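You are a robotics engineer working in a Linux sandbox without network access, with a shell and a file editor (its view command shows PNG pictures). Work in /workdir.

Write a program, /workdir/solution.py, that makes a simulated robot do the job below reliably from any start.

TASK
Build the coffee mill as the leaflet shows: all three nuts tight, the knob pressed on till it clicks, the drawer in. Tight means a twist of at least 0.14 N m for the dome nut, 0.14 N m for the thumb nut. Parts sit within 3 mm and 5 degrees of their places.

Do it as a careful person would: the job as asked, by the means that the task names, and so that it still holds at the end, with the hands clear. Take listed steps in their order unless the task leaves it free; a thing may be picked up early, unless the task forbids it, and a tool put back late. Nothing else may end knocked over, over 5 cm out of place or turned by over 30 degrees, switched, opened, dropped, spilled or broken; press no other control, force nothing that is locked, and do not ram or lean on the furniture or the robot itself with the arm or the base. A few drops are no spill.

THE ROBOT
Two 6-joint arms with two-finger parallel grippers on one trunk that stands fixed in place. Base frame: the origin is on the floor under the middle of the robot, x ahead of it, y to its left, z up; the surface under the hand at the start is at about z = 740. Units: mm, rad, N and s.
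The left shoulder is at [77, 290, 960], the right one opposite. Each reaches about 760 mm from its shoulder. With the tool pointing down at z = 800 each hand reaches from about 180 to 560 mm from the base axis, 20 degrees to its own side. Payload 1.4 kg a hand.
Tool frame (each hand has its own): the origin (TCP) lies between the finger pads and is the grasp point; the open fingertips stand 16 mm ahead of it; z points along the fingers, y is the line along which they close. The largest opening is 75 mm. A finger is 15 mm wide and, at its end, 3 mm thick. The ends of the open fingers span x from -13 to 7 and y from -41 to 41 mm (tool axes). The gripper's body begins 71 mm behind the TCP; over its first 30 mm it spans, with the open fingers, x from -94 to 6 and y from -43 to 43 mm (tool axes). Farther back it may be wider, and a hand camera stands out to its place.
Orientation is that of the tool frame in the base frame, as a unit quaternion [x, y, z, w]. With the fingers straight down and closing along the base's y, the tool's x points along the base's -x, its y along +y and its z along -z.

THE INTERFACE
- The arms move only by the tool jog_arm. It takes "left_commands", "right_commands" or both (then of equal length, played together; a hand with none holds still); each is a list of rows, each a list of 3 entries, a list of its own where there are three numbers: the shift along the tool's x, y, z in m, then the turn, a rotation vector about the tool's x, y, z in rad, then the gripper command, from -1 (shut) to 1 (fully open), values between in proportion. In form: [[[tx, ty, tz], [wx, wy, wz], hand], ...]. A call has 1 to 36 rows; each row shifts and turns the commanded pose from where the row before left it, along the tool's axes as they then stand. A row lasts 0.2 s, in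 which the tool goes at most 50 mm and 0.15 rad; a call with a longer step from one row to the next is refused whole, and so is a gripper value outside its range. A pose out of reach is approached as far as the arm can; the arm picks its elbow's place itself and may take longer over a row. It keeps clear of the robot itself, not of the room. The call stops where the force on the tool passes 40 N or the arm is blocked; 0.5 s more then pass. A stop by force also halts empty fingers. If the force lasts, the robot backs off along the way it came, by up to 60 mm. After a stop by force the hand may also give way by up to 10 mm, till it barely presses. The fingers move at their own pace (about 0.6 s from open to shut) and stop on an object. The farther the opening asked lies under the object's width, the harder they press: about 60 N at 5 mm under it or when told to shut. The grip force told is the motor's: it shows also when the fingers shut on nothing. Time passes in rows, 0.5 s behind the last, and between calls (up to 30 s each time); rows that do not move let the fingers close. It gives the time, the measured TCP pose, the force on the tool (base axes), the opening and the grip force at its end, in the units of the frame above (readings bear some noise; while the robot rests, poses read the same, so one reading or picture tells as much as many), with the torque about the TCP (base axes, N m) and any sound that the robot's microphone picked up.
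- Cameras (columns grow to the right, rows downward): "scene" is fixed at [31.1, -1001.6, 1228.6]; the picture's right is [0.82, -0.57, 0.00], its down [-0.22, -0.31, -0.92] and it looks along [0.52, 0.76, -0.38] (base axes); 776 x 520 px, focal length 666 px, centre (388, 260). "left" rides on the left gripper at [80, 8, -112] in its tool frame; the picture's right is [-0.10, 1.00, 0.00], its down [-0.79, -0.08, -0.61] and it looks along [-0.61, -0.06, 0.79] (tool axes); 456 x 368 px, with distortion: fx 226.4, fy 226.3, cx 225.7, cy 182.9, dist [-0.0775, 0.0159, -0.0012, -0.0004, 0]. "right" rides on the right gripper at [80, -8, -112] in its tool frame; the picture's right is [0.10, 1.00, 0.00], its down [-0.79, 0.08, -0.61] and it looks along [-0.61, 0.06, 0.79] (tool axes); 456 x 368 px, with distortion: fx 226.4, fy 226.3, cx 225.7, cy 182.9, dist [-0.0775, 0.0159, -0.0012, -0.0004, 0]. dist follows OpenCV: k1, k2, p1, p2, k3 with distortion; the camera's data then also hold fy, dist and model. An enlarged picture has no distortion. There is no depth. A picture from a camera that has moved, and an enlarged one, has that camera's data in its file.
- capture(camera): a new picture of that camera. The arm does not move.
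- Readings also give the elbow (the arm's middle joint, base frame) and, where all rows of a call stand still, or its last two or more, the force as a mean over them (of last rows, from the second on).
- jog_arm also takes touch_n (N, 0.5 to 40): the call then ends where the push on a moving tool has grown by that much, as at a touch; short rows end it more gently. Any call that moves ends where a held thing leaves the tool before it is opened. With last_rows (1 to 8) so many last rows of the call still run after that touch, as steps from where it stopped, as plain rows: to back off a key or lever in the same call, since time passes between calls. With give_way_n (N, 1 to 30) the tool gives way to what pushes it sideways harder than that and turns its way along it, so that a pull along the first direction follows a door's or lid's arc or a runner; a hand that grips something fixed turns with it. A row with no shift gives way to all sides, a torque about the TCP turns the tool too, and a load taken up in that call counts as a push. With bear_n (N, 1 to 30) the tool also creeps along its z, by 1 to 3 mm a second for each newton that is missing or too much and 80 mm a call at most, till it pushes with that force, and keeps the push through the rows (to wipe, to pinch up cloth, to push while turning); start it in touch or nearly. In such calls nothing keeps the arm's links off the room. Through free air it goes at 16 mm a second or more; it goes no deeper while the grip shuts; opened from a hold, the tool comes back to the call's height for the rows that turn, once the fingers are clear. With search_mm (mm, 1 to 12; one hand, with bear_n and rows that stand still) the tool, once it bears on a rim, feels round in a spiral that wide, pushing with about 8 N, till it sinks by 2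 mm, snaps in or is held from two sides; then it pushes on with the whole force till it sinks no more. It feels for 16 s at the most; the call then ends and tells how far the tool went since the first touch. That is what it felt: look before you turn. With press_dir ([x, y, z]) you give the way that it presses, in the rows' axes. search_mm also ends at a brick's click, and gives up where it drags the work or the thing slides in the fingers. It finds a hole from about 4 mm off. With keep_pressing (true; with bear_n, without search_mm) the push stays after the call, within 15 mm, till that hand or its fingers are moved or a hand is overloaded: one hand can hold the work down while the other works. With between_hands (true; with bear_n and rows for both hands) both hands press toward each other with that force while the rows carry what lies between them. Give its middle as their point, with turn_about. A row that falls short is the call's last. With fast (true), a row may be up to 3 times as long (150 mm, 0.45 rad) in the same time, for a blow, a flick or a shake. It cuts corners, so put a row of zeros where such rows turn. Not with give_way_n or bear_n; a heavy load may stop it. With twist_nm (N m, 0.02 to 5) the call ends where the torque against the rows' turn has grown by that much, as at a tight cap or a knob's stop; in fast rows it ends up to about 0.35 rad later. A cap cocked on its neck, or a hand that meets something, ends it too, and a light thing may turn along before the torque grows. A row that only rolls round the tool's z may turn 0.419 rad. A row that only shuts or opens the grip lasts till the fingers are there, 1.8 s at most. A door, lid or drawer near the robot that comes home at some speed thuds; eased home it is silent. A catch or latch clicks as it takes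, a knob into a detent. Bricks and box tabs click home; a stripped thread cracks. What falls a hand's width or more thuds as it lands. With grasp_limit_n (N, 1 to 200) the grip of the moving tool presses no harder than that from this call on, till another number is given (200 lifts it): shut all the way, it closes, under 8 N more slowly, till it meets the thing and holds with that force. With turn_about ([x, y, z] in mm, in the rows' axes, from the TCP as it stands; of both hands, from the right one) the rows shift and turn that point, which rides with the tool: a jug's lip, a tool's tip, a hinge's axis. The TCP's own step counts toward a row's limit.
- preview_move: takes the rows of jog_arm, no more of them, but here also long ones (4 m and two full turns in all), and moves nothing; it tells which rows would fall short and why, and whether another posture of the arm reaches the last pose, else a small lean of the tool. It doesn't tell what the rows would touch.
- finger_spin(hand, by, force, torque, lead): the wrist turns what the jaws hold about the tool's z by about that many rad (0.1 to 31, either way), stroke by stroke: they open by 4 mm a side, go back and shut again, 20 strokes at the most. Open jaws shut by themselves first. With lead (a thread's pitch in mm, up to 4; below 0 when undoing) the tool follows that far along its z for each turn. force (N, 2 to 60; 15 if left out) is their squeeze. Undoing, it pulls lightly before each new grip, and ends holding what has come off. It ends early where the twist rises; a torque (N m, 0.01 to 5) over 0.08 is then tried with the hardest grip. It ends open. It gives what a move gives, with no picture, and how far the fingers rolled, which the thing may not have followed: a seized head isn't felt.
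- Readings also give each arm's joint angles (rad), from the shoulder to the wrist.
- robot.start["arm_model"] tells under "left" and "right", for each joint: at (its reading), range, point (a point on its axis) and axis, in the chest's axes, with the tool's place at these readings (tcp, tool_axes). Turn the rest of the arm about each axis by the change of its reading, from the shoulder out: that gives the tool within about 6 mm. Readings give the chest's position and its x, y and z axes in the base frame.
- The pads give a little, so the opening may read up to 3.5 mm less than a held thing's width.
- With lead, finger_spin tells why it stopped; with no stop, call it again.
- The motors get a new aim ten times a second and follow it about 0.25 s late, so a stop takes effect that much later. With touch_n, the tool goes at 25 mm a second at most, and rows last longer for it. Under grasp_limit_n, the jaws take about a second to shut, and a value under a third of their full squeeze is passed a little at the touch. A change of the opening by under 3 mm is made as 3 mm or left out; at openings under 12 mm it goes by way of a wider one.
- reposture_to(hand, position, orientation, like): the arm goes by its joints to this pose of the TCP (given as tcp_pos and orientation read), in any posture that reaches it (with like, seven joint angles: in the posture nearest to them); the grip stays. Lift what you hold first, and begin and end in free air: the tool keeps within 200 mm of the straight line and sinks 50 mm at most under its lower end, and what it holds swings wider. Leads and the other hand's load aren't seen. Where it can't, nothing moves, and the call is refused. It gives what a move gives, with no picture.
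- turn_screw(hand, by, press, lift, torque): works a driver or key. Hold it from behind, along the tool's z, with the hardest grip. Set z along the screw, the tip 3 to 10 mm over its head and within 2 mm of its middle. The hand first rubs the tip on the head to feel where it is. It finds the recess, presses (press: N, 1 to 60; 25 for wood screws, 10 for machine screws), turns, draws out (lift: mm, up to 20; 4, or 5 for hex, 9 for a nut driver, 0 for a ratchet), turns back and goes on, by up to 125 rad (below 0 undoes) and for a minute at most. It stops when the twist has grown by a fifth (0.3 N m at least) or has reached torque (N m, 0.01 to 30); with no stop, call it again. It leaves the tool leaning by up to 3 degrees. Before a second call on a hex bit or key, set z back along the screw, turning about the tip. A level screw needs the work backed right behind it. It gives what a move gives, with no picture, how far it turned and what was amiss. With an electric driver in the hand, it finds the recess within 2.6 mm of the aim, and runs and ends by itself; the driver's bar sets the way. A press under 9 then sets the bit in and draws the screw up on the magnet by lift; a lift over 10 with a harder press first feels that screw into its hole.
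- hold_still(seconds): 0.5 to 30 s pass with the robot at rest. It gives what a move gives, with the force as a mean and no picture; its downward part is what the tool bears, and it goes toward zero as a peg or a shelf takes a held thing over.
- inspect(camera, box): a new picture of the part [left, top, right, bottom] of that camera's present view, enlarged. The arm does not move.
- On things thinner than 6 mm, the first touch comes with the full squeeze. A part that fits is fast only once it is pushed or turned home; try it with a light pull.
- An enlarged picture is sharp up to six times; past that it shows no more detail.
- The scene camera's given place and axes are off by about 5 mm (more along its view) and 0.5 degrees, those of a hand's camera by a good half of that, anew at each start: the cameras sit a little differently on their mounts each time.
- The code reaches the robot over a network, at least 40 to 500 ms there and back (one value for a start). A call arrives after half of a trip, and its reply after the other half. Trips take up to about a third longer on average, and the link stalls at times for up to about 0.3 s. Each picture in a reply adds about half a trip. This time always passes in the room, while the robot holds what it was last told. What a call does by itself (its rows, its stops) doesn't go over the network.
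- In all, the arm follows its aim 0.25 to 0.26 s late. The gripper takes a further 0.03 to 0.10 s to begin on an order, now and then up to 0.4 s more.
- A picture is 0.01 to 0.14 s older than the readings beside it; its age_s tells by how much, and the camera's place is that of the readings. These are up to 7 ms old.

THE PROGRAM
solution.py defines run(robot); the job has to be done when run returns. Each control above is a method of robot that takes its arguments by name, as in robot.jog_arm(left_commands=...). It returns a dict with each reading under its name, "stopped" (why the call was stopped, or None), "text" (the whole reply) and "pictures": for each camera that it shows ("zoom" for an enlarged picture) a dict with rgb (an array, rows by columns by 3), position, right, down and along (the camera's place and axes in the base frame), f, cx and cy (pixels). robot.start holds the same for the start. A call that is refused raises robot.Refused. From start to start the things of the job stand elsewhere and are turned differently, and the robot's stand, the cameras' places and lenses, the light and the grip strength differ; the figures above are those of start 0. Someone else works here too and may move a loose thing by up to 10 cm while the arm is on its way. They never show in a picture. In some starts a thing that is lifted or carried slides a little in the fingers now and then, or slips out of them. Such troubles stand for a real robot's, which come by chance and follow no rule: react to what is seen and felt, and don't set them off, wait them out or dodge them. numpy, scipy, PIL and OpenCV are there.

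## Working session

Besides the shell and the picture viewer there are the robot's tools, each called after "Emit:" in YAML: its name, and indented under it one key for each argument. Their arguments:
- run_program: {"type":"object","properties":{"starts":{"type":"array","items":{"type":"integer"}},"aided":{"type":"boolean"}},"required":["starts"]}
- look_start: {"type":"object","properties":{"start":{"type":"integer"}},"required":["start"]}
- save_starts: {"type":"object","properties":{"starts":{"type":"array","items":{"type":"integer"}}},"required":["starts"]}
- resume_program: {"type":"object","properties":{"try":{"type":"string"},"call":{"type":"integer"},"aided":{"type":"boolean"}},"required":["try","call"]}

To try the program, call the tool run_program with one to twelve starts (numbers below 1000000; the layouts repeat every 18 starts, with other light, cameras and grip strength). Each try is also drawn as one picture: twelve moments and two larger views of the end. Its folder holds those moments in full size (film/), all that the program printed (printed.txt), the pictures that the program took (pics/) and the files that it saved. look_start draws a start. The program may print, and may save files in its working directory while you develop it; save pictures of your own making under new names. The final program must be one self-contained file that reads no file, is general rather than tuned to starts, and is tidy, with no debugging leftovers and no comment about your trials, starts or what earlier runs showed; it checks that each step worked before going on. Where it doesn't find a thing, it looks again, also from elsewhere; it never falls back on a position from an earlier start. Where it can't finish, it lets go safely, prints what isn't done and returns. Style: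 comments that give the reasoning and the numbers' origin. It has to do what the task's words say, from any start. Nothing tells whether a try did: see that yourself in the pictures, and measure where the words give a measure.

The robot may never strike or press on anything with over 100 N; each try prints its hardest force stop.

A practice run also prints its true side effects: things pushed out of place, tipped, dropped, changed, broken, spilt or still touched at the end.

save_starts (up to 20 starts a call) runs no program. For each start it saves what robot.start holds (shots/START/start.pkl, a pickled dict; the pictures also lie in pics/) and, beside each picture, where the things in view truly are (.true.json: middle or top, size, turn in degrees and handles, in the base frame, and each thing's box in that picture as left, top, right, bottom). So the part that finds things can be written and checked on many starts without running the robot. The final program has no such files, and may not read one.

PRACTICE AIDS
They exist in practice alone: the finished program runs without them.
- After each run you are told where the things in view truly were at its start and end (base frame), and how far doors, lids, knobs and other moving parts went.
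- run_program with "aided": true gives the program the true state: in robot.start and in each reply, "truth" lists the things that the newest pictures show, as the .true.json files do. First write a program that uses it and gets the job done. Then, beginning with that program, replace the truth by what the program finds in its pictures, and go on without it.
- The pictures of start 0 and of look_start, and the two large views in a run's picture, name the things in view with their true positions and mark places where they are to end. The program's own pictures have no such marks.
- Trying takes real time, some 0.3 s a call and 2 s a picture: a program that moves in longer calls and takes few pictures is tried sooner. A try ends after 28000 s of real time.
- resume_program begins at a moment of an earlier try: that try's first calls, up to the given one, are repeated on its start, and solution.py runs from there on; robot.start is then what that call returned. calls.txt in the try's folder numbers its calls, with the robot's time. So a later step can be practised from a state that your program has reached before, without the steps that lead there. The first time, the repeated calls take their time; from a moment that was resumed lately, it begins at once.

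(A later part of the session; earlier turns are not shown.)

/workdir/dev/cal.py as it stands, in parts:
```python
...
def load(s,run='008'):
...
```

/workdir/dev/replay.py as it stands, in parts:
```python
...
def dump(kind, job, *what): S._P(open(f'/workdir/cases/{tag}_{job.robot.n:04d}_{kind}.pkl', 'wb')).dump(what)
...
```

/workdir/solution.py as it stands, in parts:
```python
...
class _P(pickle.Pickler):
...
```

```bash
cd /workdir; cat dev/replay.py; cat dev/rec.py; cat dev/session.py | head -120
```

```text
"""replay.py RUNDIR: runs that try's own solution.py on its recorded replies; dumps the seeing cases to cases/."""
import sys, os, glob, json, pickle, importlib.util, numpy as np, cv2
run = os.path.abspath(sys.argv[1]); start = run.split('start')[-1]; tag = os.path.basename(run)
log = pickle.load(open(run + '/log.pkl', 'rb'))
files = [f for f in sorted(glob.glob(run + '/pics/*.png'), key=lambda f: int(os.path.basename(f).split('_')[0])) if not os.path.basename(f).startswith('000')]
class End(BaseException): pass
class Robot:
    class Refused(Exception): pass
    def __init__(s): s.start = pickle.load(open(run + '/start.pkl' if os.path.exists(run + '/start.pkl') else f'/workdir/shots/{start}/start.pkl', 'rb')); s.i = 0; s.k = 0
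    def __getattr__(s, name):
        def call(**kw):
            if s.i >= len(log): raise End
            n, nm, k, r = log[s.i]; s.i += 1
            if nm != name: print('diverged at', n, nm, name); raise End
            r = dict(r)
            if name in ('capture', 'inspect'):
                f = files[s.k]; s.k += 1
                d = json.load(open(f[:-4] + '.json')); d['rgb'] = np.ascontiguousarray(cv2.imread(f)[..., ::-1])
                r['pictures'] = {'zoom' if name == 'inspect' else kw['camera']: d}
            return r
        return call
os.makedirs(f'/tmp/replay/{tag}', exist_ok=True); os.chdir(f'/tmp/replay/{tag}')
spec = importlib.util.spec_from_file_location('solution', run + '/solution.py'); S = importlib.util.module_from_spec(spec); sys.modules['solution'] = S; spec.loader.exec_module(S)
os.makedirs('/workdir/cases', exist_ok=True)
def truth_of(job, thing):
    for e in reversed(log[:job.robot.n]):
        o = [x for x in S.truth_things(e[3].get('truth') or []) if x.name == thing.name]
        if o: return min(o, key=lambda x: S.norm(x.middle - thing.middle)).T
def dump(kind, job, *what): S._P(open(f'/workdir/cases/{tag}_{job.robot.n:04d}_{kind}.pkl', 'wb')).dump(what)
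_fa = S.Hands.find_again
def find_again(self, thing, views):
    bl = [s for s in self.bench.solids([thing], whole=False) if s[0].distance(s[1], thing.middle) < 200]
    dump('again_' + thing.name.replace(' ', '_'), self, thing.name, thing.T, views, bl, truth_of(self, thing)); return _fa(self, thing, views)
S.Hands.find_again = find_again
_w = S.Hands.watch
def watch(self, arm, point, but, *a):
    got = _w(self, arm, point, but, *a)
    if got is None and not a: dump('watch', self, self, point, but)
    return got
S.Hands.watch = watch
_F = S.Finder.__init__
def init(self, table, views):
    job = sys._getframe(1).f_locals['self']; n = job.robot.n
    tr = [t for e in log[max(n - 45, 0):n] for t in e[3].get('truth') or []][::-1]
    S._P(open(f'/workdir/cases/{tag}_{n:04d}_finder.pkl', 'wb')).dump((table, views, tr, [(t.name, t.T, t.seat) for t in job.stock]))
    _F(self, table, views)
S.Finder.__init__ = init
_ch = S.Hands.check_hold
def check_hold(self, arm, views):
    self.carry(arm); th = arm.held
    bl = [s for s in self.bench.solids([th], whole=False) if s[0].distance(s[1], th.middle) < 200]
    dump('hold_' + th.name.replace(' ', '_'), self, th.name, th.T, [S.strip(v) for v in views], bl, arm.T, truth_of(self, th)); return _ch(self, arm, views)
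S.Hands.check_hold = check_hold
try: S.run(Robot())
except End: pass
# ---- development only ----
import pickle, time as _time, sys as _sys
np.set_printoptions(precision=2, suppress=True, linewidth=200)
_OUT = None
def dbg(*a):
    global _OUT
    if _OUT is None: _OUT = open('out.txt', 'w')
    print(*a, file=_OUT, flush=True)
_KEYS = ('time', 'chest', 'tcp_pos', 'orientation', 'wrist_', 'grip_width', 'grasp_force', 'joint angles', 'elbow', 'mean force', 'joints allow')
def extra(r):
    return ' | '.join(l for l in r['text'].split('\n') if not any(k in l[:28] for k in _KEYS))
class Cap(BaseException): pass
def _trim():
    import ctypes; ctypes.CDLL('libc.so.6').malloc_trim(0)
def _now():
    open('.now', 'w').write('x'); return __import__('os').path.getmtime('.now')
class Recorder:
    def __init__(s, robot):
        s.cap = _now() + 60 * MINUTES
        s.robot = robot; s.start = robot.start; s.Refused = robot.Refused; s.n = 0; s.log = []; s.t = 0
    def __getattr__(s, name):
        f = getattr(s.robot, name)
        def call(**k):
            if s.n % 10 == 0 and _now() > s.cap: raise Cap
            if s.n % 20 == 0: _trim()
            s.n += 1
            r = f(**k)
            s.t = r.get('time', s.t)
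            s.log.append((s.n, name, k, {a: b for a, b in r.items() if a != 'pictures'}))
            return r
        return call
def strip(v):
    import copy
    v = copy.copy(v)
    return dict(v.__dict__)
# ---- development only: checkpoints ----
import types, io, glob, os
_mod = types.ModuleType('millmod'); _mod.__dict__.update(globals()); _sys.modules['millmod'] = _mod
for _k, _v in list(globals().items()):
    if isinstance(_v, type) and _v.__module__ in (globals().get('__name__'), 'builtins') and _k[0] != '_' and _v.__qualname__ == _k and _k not in dir(__import__('builtins')):
        _v.__module__ = 'millmod'
class _P(pickle.Pickler):
    def persistent_id(s, o):
        if isinstance(o, Recorder): return ('robot',)
        if isinstance(o, Shape):
            for k, v in SHAPES.items():
                if v is o: return ('shape', k)
        return None
def loads_state(f, robot=None):
    class U(pickle.Unpickler):
        def persistent_load(s, p): return robot if p[0] == 'robot' else SHAPES[p[1]]
    return U(open(f, 'rb')).load()
def checkpoint(job, label):
    r = job.robot; r.hold_still(seconds=0.5)
    _P(open(f'ck_{r.n:04d}_{label.replace(" ", "_")}.pkl', 'wb')).dump((job, r.n, r.t))
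    dbg(f'== checkpoint {label}: call {r.n} t={r.t} cpu={_time.process_time():.0f}')
def resumed(robot):
    """the checkpoint whose readings match this start, if it is a resumed try"""
    if robot.start['time'] < 1: return None
    me = os.path.basename(os.getcwd()).split('start')[-1]
    for f in sorted(glob.glob(f'/workdir/runs/*_start{me}/ck_*.pkl'), reverse=True):
        idx = open(os.path.dirname(f) + '/out.txt').read()
        n = int(os.path.basename(f)[3:7])
        ts = [float(l.split('t=')[1].split()[0]) for l in idx.split('\n') if l.startswith('== checkpoint') and f'call {n} ' in l]
        if ts and -0.06 < robot.start['time'] - ts[0] < (0.06 if '_start' in f and int(f.split('/')[-2][:3]) > 14 else 1.5):
            job, robot.n, robot.t = loads_state(f, robot); dbg('resumed from', f); return job, os.path.basename(f)[8:-4].replace('_', ' ')
    raise RuntimeError(f'no checkpoint for {robot.start["time"]}')
_SN = [0]
def snap(view, items, label, scale=2, blockers=()):
    im = cv2.resize((255 * (view.rgb / 255.) ** 0.8).astype(np.uint8), None, fx=scale, fy=scale, interpolation=cv2.INTER_CUBIC)
    for sh, T in items:
        p, _ = sh.outline(T, view, blockers, count=250)
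        if len(p) == 0: continue
        for x, y in np.rint((view.project(apply(T, p)) + 0.5) * scale - 0.5).astype(int): im[max(y - 1, 0):y + 1, max(x - 1, 0):x + 1] = (0, 255, 0)
    _SN[0] += 1; os.makedirs('snaps', exist_ok=True)
    cv2.imwrite(f'snaps/{_SN[0]:03d}_{label.replace(" ", "_")}.jpg', im[..., ::-1])
def show(T): return np.r_[T[:3, 3], np.degrees([yaw_of(T), tilt_of(T)])]
def diff(A, B): return change_between(A, B) * [1, 1, 1, 57.3, 57.3, 57.3]
TRUTH_NAMES = {'mill box': 'box', 'burr spindle': 'spindle', 'ring burr': 'ring burr', 'mill hopper': 'hopper', 'hopper lid': 'lid', 'spacer sleeve': 'sleeve', 'grind setting ring': 'setting ring', 'mill crank': 'crank', 'grounds drawer': 'drawer', 'thumb nut': 'thumb nut', 'dome nut': 'dome nut', 'crank knob': 'knob'}
def truth_things(truth):
    out = []
    for t in truth:
        n = TRUTH_NAMES.get(t['name'])
        if n is None or 'centre' not in t or any(o.name == n and norm(o.middle - t['centre']) < 3 for o in out): continue
        R = rot(EZ * np.radians(t['yaw'])) @ rot(EX * np.radians(t['tilt']))
        out.append(Thing(n, pose(np.array(t['centre']) - R @ SHAPES[n].middle, R)))
    return out
```

```bash
cd /workdir; cat src/50_plan.py
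```

```text
# ---------------------------------------------------------------------------------------------
# Things, grasps, and room to move
# ---------------------------------------------------------------------------------------------

class Thing:
    seat = None                     # its pose on the box, once it lies on that
    home = False                    # whether it was seen to sit as it should
    fallen = False                  # then it may lie any way up

    def __init__(self, name, T=None):
        self.name, self.T = name, T
        self.mistakes = []          # where it was thought to be, but a closer look didn't show it
        self.tried = []             # the arms and grasps that have failed to take it

    @property
    def shape(self):
        return SHAPES[self.name]

    @property
    def middle(self):
        return apply(self.T, self.shape.middle)

    @property
    def upset(self):
        """The entry of UPSET for the way it lies, if it has to be turned over."""
        return next((entry for entry in UPSET.get(self.name, []) if any(entry[0])
                     and resting(self.name, entry[0])[2, :3] @ self.T[2, :3] > 0.99), None)

    def lay(self, turn=None, yaw=0.0):
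        """Its pose if it lay on the table where it is, turned on by yaw."""
        return upright(*self.middle[:2], TABLE, yaw_of(self.T) + yaw) @ resting(self.name, turn)


LYING = {"spindle": 95, "knob": 76}     # these rest on their sides, tipped by so many degrees
# How else a part may come to rest after a fall, as a turn in degrees; and a place where it can be
# pinched along that turn's axis, with its width there.
UPSET = {"ring burr": [((tilt, 0, 0), (0, 0, 22.3), 54) for tilt in (69.5, 180)],
         "thumb nut": [((90, 0, 0), (0, 0, 6), 21.5)],
         "sleeve": [((90, 0, 0), (0, 0, 6), 17.8)],
         "setting ring": [((90, 0, 0), (0, 0, 4), 34)],
         "crank": [((90, 0, 0), (*PIN, 18), 5.8), ((-90, 0, 0), (*PIN, 18), 5.8),
                   ((0, -170, 0), (30, 0, 4), 12)],
         "dome nut": [((tilt, 0, 0), (0, 0, 6), 21.5) for tilt in (90, 124)],
         "knob": [((tilt, 0, 0), (0, 0, 28), 30) for tilt in (0, 180)]}
ALIKE = {"box": 1, "hopper": 2, "crank": 1, "drawer": 1}        # turns that look the same; else round
WEIGHT = {"box": 7.5, "hopper": 2.5, "ring burr": 1.4, "spindle": 0.9, "lid": 1.0, "drawer": 0.8,
          "crank": 0.6, "setting ring": 0.45, "thumb nut": 0.3, "dome nut": 0.35}   # N, as the arm feels them


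@lru_cache(maxsize=None)
def resting(name, turn=None):
    """A part's pose on the plane z = 0, with its middle over the origin; as usual, or so turned."""
    shape, R = SHAPES[name], rot(np.radians(turn or (LYING.get(name, 0), 0, 0)))
    return pose([*-(R @ shape.middle)[:2], -(shape.corners @ R.T)[:, 2].min(initial=0)], R)


def is_round(name, T):
    """Whether a part at T looks the same from all sides."""
    return name not in ALIKE and abs(T[2, 2]) > 0.95


def turns(count):
    return np.array([pose(R=rot(EZ * 2 * np.pi * k / count)) for k in range(count)])


def beside(lane, points):
    """How far points lie outside of what the box sweeps on its way through the poses."""
    local = (points[..., :2] - lane[:, None, :2, 3]) @ lane[:, :2, :2]
    return norm(np.maximum(np.abs(local) - 74, 0)).min(0)


def crowding(lane, points, margin):
    """How far the box on its way comes into a margin round the points, unless it starts that near."""
    return max((np.minimum(margin, beside(lane[:1], points) - 1) - beside(lane, points)).max(), 0)


def lane_to(start, detour, site):
    """Poses for the box: by a detour to the site, and there a turn."""
    corners = [start[:3, 3], start[:3, 3] + detour, site[:3, 3]]
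    turn = wrap(yaw_of(site) - yaw_of(start))
    lane = [upright(*place[:2], TABLE, yaw_of(start)) for a, b in zip(corners, corners[1:])
            for place in np.linspace(a, b, int(norm(b - a) / 12), endpoint=False)]
    return np.array(lane + [site @ pose(R=rot(-EZ * left)) for left in np.linspace(turn, 0, int(abs(turn) / 0.1) + 1)[:-1]]
                    + [site])


class Grasp:
    """A hold on a resting part, round the vertical through a point of the part.

    The fingers reach down to the height low, and lean towards the heading (in degrees)."""

    def __init__(self, name, point, low, towards, lean, width, spare=9.0, cost=0.0, turn=None):
        rest, towards, lean = resting(name, turn), np.radians(towards), np.radians(lean)
        R = hand_axes(towards, lean)
        # This point of the pads has the most pad round it; the finger's corner lies deeper.
        pad = np.array([2 * np.sin(lean), 0, TIP - 3])
        deeper = (6 - abs(pad[0])) * abs(np.sin(lean)) + 3 * np.cos(lean)
        self.T = inv(rest) @ pose([*apply(rest, point)[:2], low + deeper] - R @ pad, R)
        self.name, self.width, self.cost = name, width, cost
        self.opening = min(round(width + 2 * spare), Arm.OPEN)


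def round_grasps(name, low, width, leans=(0, 15, 30, 40, 47), spare=9.0):
    return [Grasp(name, (0, 0, 0), low, 0, lean, width, spare, abs(lean) / 30) for lean in leans]


AXIS = (0, 0, 0)
GRASPS = {
    # One finger in the hole and one outside: the box is too wide for the jaws.
    "box": [Grasp("box", 46.5 * heading(np.radians(side)), TOP - 9, side + way, lean, 53.7,
                  cost=lean / 45)
            for side in (0, 90, 180, 270) for way in (90, -90) for lean in (0, 15, 30, 40, 48)],
    # Slanting towards the lower end, so that the hand slants from above once the part is upright.
    "spindle": [Grasp("spindle", (0, 0, 98), 1.5, towards, lean, 9.8, cost=abs(lean - 42) / 30)
                for towards, leans in ((90, (0, 20, 35, 45)), (-90, (0, 20, 35, 45))) for lean in leans],
    "knob": [Grasp("knob", (0, 0, 28), 7, towards, lean, 30, cost=abs(lean - 42) / 30)
             for towards, leans in ((-90, (0, 20, 35, 45)), (90, (0, 20, 35, 45))) for lean in leans],
    "ring burr": round_grasps("ring burr", 26.5, 39.2, (-15, 0, 20, 35, 45, 53)),
    "hopper": [Grasp("hopper", AXIS, 49, towards, lean, 20.2, cost=lean / 45)
               for towards in range(0, 180, 30) for lean in (0, 15, 30, 45, 55, 62)],
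    "thumb nut": round_grasps("thumb nut", 3.5, 21.5, spare=7),
    "lid": round_grasps("lid", 5, 31),
    "sleeve": round_grasps("sleeve", 2, 17.8),
    "setting ring": round_grasps("setting ring", 1.5, 34),
    "dome nut": round_grasps("dome nut", 3.2, 21.5, spare=7),
    "crank": [Grasp("crank", (30, 0, 0), 1.2, towards, lean, 12, cost=lean / 45)
              for towards in (0, 180) for lean in (0, 15, 30, 45)],
    # By one of the walls; the front one is taken beside its knob.
    "drawer": [Grasp("drawer", (x, y, 0), 23, towards + way, lean, width, 7, cost=lean / 45)
               for x, y, towards, width in [(24, -2.2, 0, 11.6), (-24, -2.2, 0, 11.6), (47.6, 45, 90, 4),
                                            (-47.6, 45, 90, 4), (0, DEPTH - 1.8, 0, 4)]
               for way in (0, 180) for lean in (0, 15, 30, 45)],
}


# For what lies too far out for those, and only to bring it nearer. The spindle is taken askew,
# and swings into line as the fingers close.
ROUGH = {
    "spindle": [Grasp("spindle", (0, 0, z), low, towards + askew, lean, width, 13, 3 + abs(askew) / 20)
                for z, low, width in ((11, 9, 27), (45, 4, 10), (112, 1.5, 10)) for towards in (90, -90)
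                for askew in range(-45, 46, 15) for lean in (40, 47, 50)],
    "crank": [Grasp("crank", (*PIN, 0), 11, towards, lean, 5.8, cost=3)
              for towards in range(0, 360, 30) for lean in (30, 40, 50)],
    "knob": [Grasp("knob", (0, 0, 28), 7, towards + askew, 45, 30, 12, 3 + abs(askew) / 20)
             for towards in (90, -90) for askew in range(-75, 91, 15)],
    "hopper": [Grasp("hopper", AXIS, 51, towards, 67, 20.2, cost=3) for towards in range(0, 180, 30)],
    # The flatter the hand, the higher it has to take hold, or its camera would meet the table.
    **{name: [Grasp(name, AXIS, low, 0, lean, width, cost=3)] for name, low, lean, width in [
        ("ring burr", 28.5, 57.5, 39.2), ("thumb nut", 6.5, 50, 21.5), ("lid", 11.8, 52, 31),
        ("sleeve", 6.5, 50, 17.8), ("setting ring", 3, 48, 34), ("dome nut", 5, 49, 21.5)]},
}


class Bench:
    """What stands on the table, and where the hands can go between it."""

    ROOMY = 10.0                    # mm; more room than this makes nothing safer

    def __init__(self, arms):
        self.arms = arms
        self.things = []

    def named(self, name):
        return [thing for thing in self.things if thing.name == name]

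    def room(self, shape, T, but=()):
        return min([shape.gap(T, thing.shape, thing.T) for thing in self.things if thing not in but]
                   + [TRUNK.gap(np.eye(4), shape, T)])

    def solids(self, but=(), looking=None, whole=True):
        """The things and the hands, but for the one that is looking, as (shape, pose)."""
        return ([(thing.shape, thing.T) for thing in self.things if thing not in but]
                + [(gripper(round(arm.width), whole), arm.T) for arm in self.arms if arm is not looking])

    def headroom(self, arm, tools):
        """The least room round a hand and its load at each pose, also over the table."""
        others = self.solids([arm.held], arm)
        for tool in tools:
            bodies = [(gripper(round(arm.opening), True), tool)]
            if arm.held:
                bodies.append((arm.held.shape, tool @ arm.hold))
            yield min(min(apply(T, shape.knots)[:, 2].min() - TABLE, TRUNK.gap(np.eye(4), shape, T),
                          self.arm_room(arm, tool), *(shape.gap(T, *other) for other in others))
                      for shape, T in bodies)

    def arm_room(self, arm, tool):
        """Between the mill and the forearm and wrist, which are about 70 mm thick."""
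        points = arm.bones(arm.chain.solve(tool))[1:3].reshape(-1, 3)
        points = points[points[:, 2] < TABLE + 290]
        return min([np.inf] + [thing.shape.distance(thing.T, points).min() - 35 for thing in self.things
                               if len(points) and (thing.seat is not None or thing.name == "box")])

    def apart(self, arm, q):
        """How near the middle lines of the two arms come, but for those of the two hands.

        At about 140 mm the robot holds an arm back, whichever way it is to go."""
        other = self.arms[arm is self.arms[0]]
        gaps = norm(arm.bones(q)[:, :, None, None] - other.bones(other.q))
        return min(gaps[:2].min(), gaps[:, :, :2].min())

    @staticmethod
    def exits(arm, q):
        """Ways up from some joint angles, each as its cost and stations: by raising the shoulder,
        if need be after going straight up or straight back."""
        T = arm.true_pose(q)
        for shift in (0 * EZ, 50 * EZ, 130 * EZ, -80 * T[:3, 2]):
            tools = [shifted(T, part * shift) for part in (0.5, 1) if shift.any()]
            if all(map(arm.reaches, tools)):
                stations = [q, *map(arm.angles, tools)]
                for lift in (0, 0.06, 0.14, 0.25, 0.45, 0.75):
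                    if lift == 0 or stations[-1][1] - lift > -0.65:
                        yield lift + norm(shift) / 150, stations + [stations[-1] - np.eye(6)[1] * lift]

    def route(self, arm, goal, wanted):
        """Joint stations to the goal, with the wanted room round the hand and its load."""
        ends = [arm.true_pose(q) for q in (arm.q, goal)]
        rooms = list(self.headroom(arm, ends))
        apart = min(165, self.apart(arm, arm.q) - 3, self.apart(arm, goal) - 3)

        @lru_cache(maxsize=None)
        def fine(*q):       # only near its ends may the way be as narrow as they are
            tool = arm.true_pose(np.array(q))
            need = [room - 2 + max(norm((tool - end)[:3, 3]) - 25, 0) / 6 for room, end in zip(rooms, ends)]
            return next(self.headroom(arm, [tool])) >= min(wanted, *need) and self.apart(arm, np.array(q)) > apart

        def free(stations):     # tested at about every 25 mm that the hand goes
            return all(fine(*q) for a, b in zip(stations, stations[1:]) for q in np.linspace(
                a, b, int(norm((b - a) * [450, 450, 400, 250, 180, 100]) / 25) + 2)[1:])

        pairs = product(self.exits(arm, arm.q), self.exits(arm, goal))
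        for (_, out), (_, back) in sorted(pairs, key=lambda pair: pair[0][0] + pair[1][0]):
            if free(out) and free(back) and free([out[-1], back[-1]]):
                return out[1:] + back[::-1]
        return None

    def holds(self, arm, thing, places, grasps, approach):
        """For each grasp that works on the thing at one of the places: its cost and that place.

        The hand has to reach the part there, and also after the shift approach."""
        tools = places[None] @ np.array([grasp.T for grasp in grasps])[:, None]
        before = tools + (pose(approach) - np.eye(4))
        margins = np.minimum(*(arm.chain.margin(arm.chain.solve(T)) for T in (tools, before)))
        # The readings are off by a few degrees, so the joints need that much to spare.
        costs = np.where(margins > 0.07, 0.1 / np.clip(margins, 0.07, 0.35), np.inf)
        costs += 0.1 * np.abs(np.nan_to_num(arm.chain.solve(tools)[..., 5]))
        if places[..., 2, 3].min(initial=np.inf) > TABLE + 40:      # on the mill, the other hand wants to watch
            away = unit((tools[..., :3, 3] - arm.chain.base * [1, -1, 1]) * [1, 1, 0])
            costs += 5 * np.maximum(np.sum(tools[..., :3, 2] * away, -1) - 0.3, 0)
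        found = {}
        for grasp, row, poses in zip(grasps, costs, tools):
            hand = gripper(grasp.opening, True)
            best = (np.inf, None)
            for k in np.argsort(row):
                if row[k] >= best[0]:
                    break
                corners = apply(poses[k], hand.knots)[:, 2] - TABLE
                if corners.min() < -1 or corners[hand.knots[:, 2] < -40].min() < 6:
                    continue
                way = [shifted(poses[k], part * approach) for part in (0, 0.3, 1)]
                room = min(self.arm_room(arm, way[0]), *(self.room(hand, T, [thing]) for T in way))
                if room > 1.5 and arm.reaches(way[0]) and arm.reaches(way[-1]):
                    roofed = self.room(hand, shifted(way[-1], 70 * EZ), [thing]) < 0
                    best = min(best, (row[k] + max(self.ROOMY / room - 1, 0) / 2 + roofed, places[k]), key=first)
            if best[1] is not None:
                found[grasp] = best
        return found
```

```bash
cd /workdir; cat > dev/rp.py <<'EOF'
"""rp.py RUNDIR CALL...: replays that try on its recorded replies and saves the job as it stands before those calls."""
import sys, os, glob, json, pickle, importlib.util, numpy as np, cv2
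run = os.path.abspath(sys.argv[1]); tag = os.path.basename(run); wanted = sorted(map(int, sys.argv[2:]))
log = pickle.load(open(run + '/log.pkl', 'rb'))
files = [f for f in sorted(glob.glob(run + '/pics/*.png'), key=lambda f: int(os.path.basename(f).split('_')[0])) if not os.path.basename(f).startswith('000')]
class End(BaseException): pass
class Robot:
    class Refused(Exception): pass
    def __init__(s): s.start = pickle.load(open(run + '/start.pkl', 'rb')); s.i = 0; s.k = 0
    def __getattr__(s, name):
        def call(**kw):
            n, nm, k, r = log[s.i]; s.i += 1
            if n in wanted:
                f = sys._getframe()
                while not isinstance(f.f_locals.get('self', f.f_locals.get('job')), S.Job): f = f.f_back
                S._P(open(f'/workdir/cases/{tag}_{n:04d}_job.pkl', 'wb')).dump(f.f_locals.get('self', f.f_locals.get('job')))
                if n == wanted[-1]: os._exit(0)
            if nm != name: print('diverged at', n, nm, name); os._exit(1)
            r = dict(r)
            if name in ('capture', 'inspect'):
                f = files[s.k]; s.k += 1
                d = json.load(open(f[:-4] + '.json')); d['rgb'] = np.ascontiguousarray(cv2.imread(f)[..., ::-1])
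                r['pictures'] = {'zoom' if name == 'inspect' else kw['camera']: d}
            return r
        return call
os.makedirs(f'/tmp/replay/{tag}', exist_ok=True); os.chdir(f'/tmp/replay/{tag}')
spec = importlib.util.spec_from_file_location('solution', run + '/solution.py'); S = importlib.util.module_from_spec(spec); sys.modules['solution'] = S; spec.loader.exec_module(S)
S.snap = lambda *a, **k: None
S.run(Robot())
EOF
export OMP_NUM_THREADS=1 OPENBLAS_NUM_THREADS=1; df -h /workdir | tail -1; du -sh runs cases; (python dev/rp.py runs/047_start76 123; python dev/rp.py runs/047_start86 317 370) & python dev/rp.py runs/047_start83 159 194 251; wait; ls cases | grep 047; grep -B14 -A6 -m1 TROUBLE runs/047_start83/out.txt | cut -c1-220;  grep -B6 -A6 -m1 TROUBLE runs/047_start86/out.txt | cut -c1-220
```

```text
/dev/vda        252G   11G   71G  13% /
5.7G	runs
1.6G	cases
046_start54_0047_finder.pkl
046_start59_0477_again_box.pkl
046_start60_0047_finder.pkl
046_start62_0047_again_thumb_nut.pkl
046_start68_0047_finder.pkl
047_start76_0123_job.pkl
047_start83_0159_job.pkl
047_start83_0194_job.pkl
047_start83_0251_job.pkl
047_start86_0317_job.pkl
047_start86_0370_job.pkl
[141 267s] refit box 0.81 [2.31 1.   0.   0.   0.   0.15] at [ 367.45  131.9   740.   -128.54    0.  ] snap 10
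[144 273s] refit box 0.6 [0.29 0.38 0.   0.   0.   0.21] at [ 367.74  132.28  740.   -128.33    0.  ] snap 11
[147 279s] shut left [ 0.24 -0.44  0.77 -0.16  0.14  0.27] F [-0.2 -0.2  0.8] w 52.2 
[150 285s] hauled left [ 0.19  0.4   0.41  0.07 -0.32  1.7 ] F [ 1.6  0.1 -1.8] w 52.2  None
[151 288s] hauled left [ 0.97  0.5   0.52  0.05 -0.26 -0.05] F [ 0.6  0.4 -2.2] w 52.2 
[157 294s] refit box 0.78 [-0.15  1.43  0.    0.    0.    0.2 ] at [ 367.23  132.18  740.   -163.72    0.  ] snap 12
== checkpoint box: call 158 t=295.3 cpu=61
[158 295s] plan spindle 1 2 relay (np.float64(9.92), 'left', 30, array([700.35, 115.15, 755.48, 114.25,  95.  ]), '->', array([ 483.5 ,  511.98,  755.48, -150.  ,   95.  ])) cpu 68
[161 306s] refit spindle 0.67 [ 0.57  0.39  0.   -0.   -0.   -0.  ] at [700.93 115.54 755.48 114.25  95.  ] snap 13
[174 322s] shut left [-0.48  0.09 -3.51  0.01  0.24 -0.04] F [-0.5 -0.3  0.6] w 18.0 
[176 326s] plan spindle 1 2 relay (np.float64(10.65), 'left', 30, array([700.93, 115.54, 755.48, 114.25,  95.  ]), '->', array([ 483.5 ,  511.98,  755.48, -150.  ,   95.  ])) cpu 74
[179 333s] refit spindle 0.28 [ 4.88 -4.97  0.   -0.    0.   -4.47] at [705.81 110.57 755.48 109.78  95.  ] snap 14
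[192 352s] shut left [-2.02  0.42 -7.39  0.18  0.61 -0.07] F [ 3.4 -0.3 -0.5] w 26.8 
[194 355s] lifted left [-1.32  0.31 -8.25  0.09  0.45  0.03] F [ 0.2 -0.3 -2.1] w 26.8 
[194 355s] !! TROUBLE a pose is out of the left arm's reach @ <lambda>>see_to>set_spindle>bring>fetch>pick>settle>angles | 
[199 366s] down left [ 1.02  0.81  1.54  0.16 -0.07  0.23] F [-1.9  1.2 -0.1] w 26.8 
[203 371s] refit spindle 0.4 [ 3.6  -4.43  0.   -0.   -0.   -1.91] at [587.08  91.08 755.48  13.3   95.  ] snap 15
[250 454s] stock
[250 454s] plan spindle 1 2 relay None cpu 104
[250 454s] !! TROUBLE no grasp was found for the spindle @ <lambda>>see_to>set_spindle>bring>fetch | 
[301 581s] closer spindle 0.54 [581.47  89.83 755.48  39.    95.  ] snap 16
[313 534s] located [True, True]
[315 534s] refit ring burr 0.8 [-0.02 -0.06 -0.62  0.59 -0.45 -0.14] at [393.79 158.39 808.24  81.32   0.69] snap 41
[315 534s] left [-1.31 -0.18  1.04 -0.14  0.69] [   0.5     1.22   68.24 -120.48    0.69]
== checkpoint ring burr: call 316 t=536.9 cpu=75
[316 537s] plan hopper 1 25 direct (np.float64(2.09), 'left', 11, array([761.42, 333.62, 740.  , -33.62,   0.  ]), '->', array([ 393.8 ,  159.71,  828.  , -113.2 ,    0.  ])) cpu 76
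[320 548s] refit hopper 0.18 [ 5.28  8.16  0.    0.    0.   -6.79] at [766.7  341.78 740.   -40.41   0.  ] snap 43
[320 548s] !! TROUBLE the hopper is not where it should be @ <lambda>>see_to>set_hopper>over_spindle>bring>fetch>pick>take>find_again>miss | 
[369 639s] stock
[369 639s] plan hopper 0 25 relay None cpu 105
[369 639s] !! TROUBLE no grasp was found for the hopper @ <lambda>>see_to>set_hopper>over_spindle>bring>fetch | 
[418 753s] stock
[418 753s] plan hopper 0 25 relay None cpu 125
[418 753s] !! TROUBLE no grasp was found for the hopper @ <lambda>>see_to>set_hopper>over_spindle>bring>fetch | 
```

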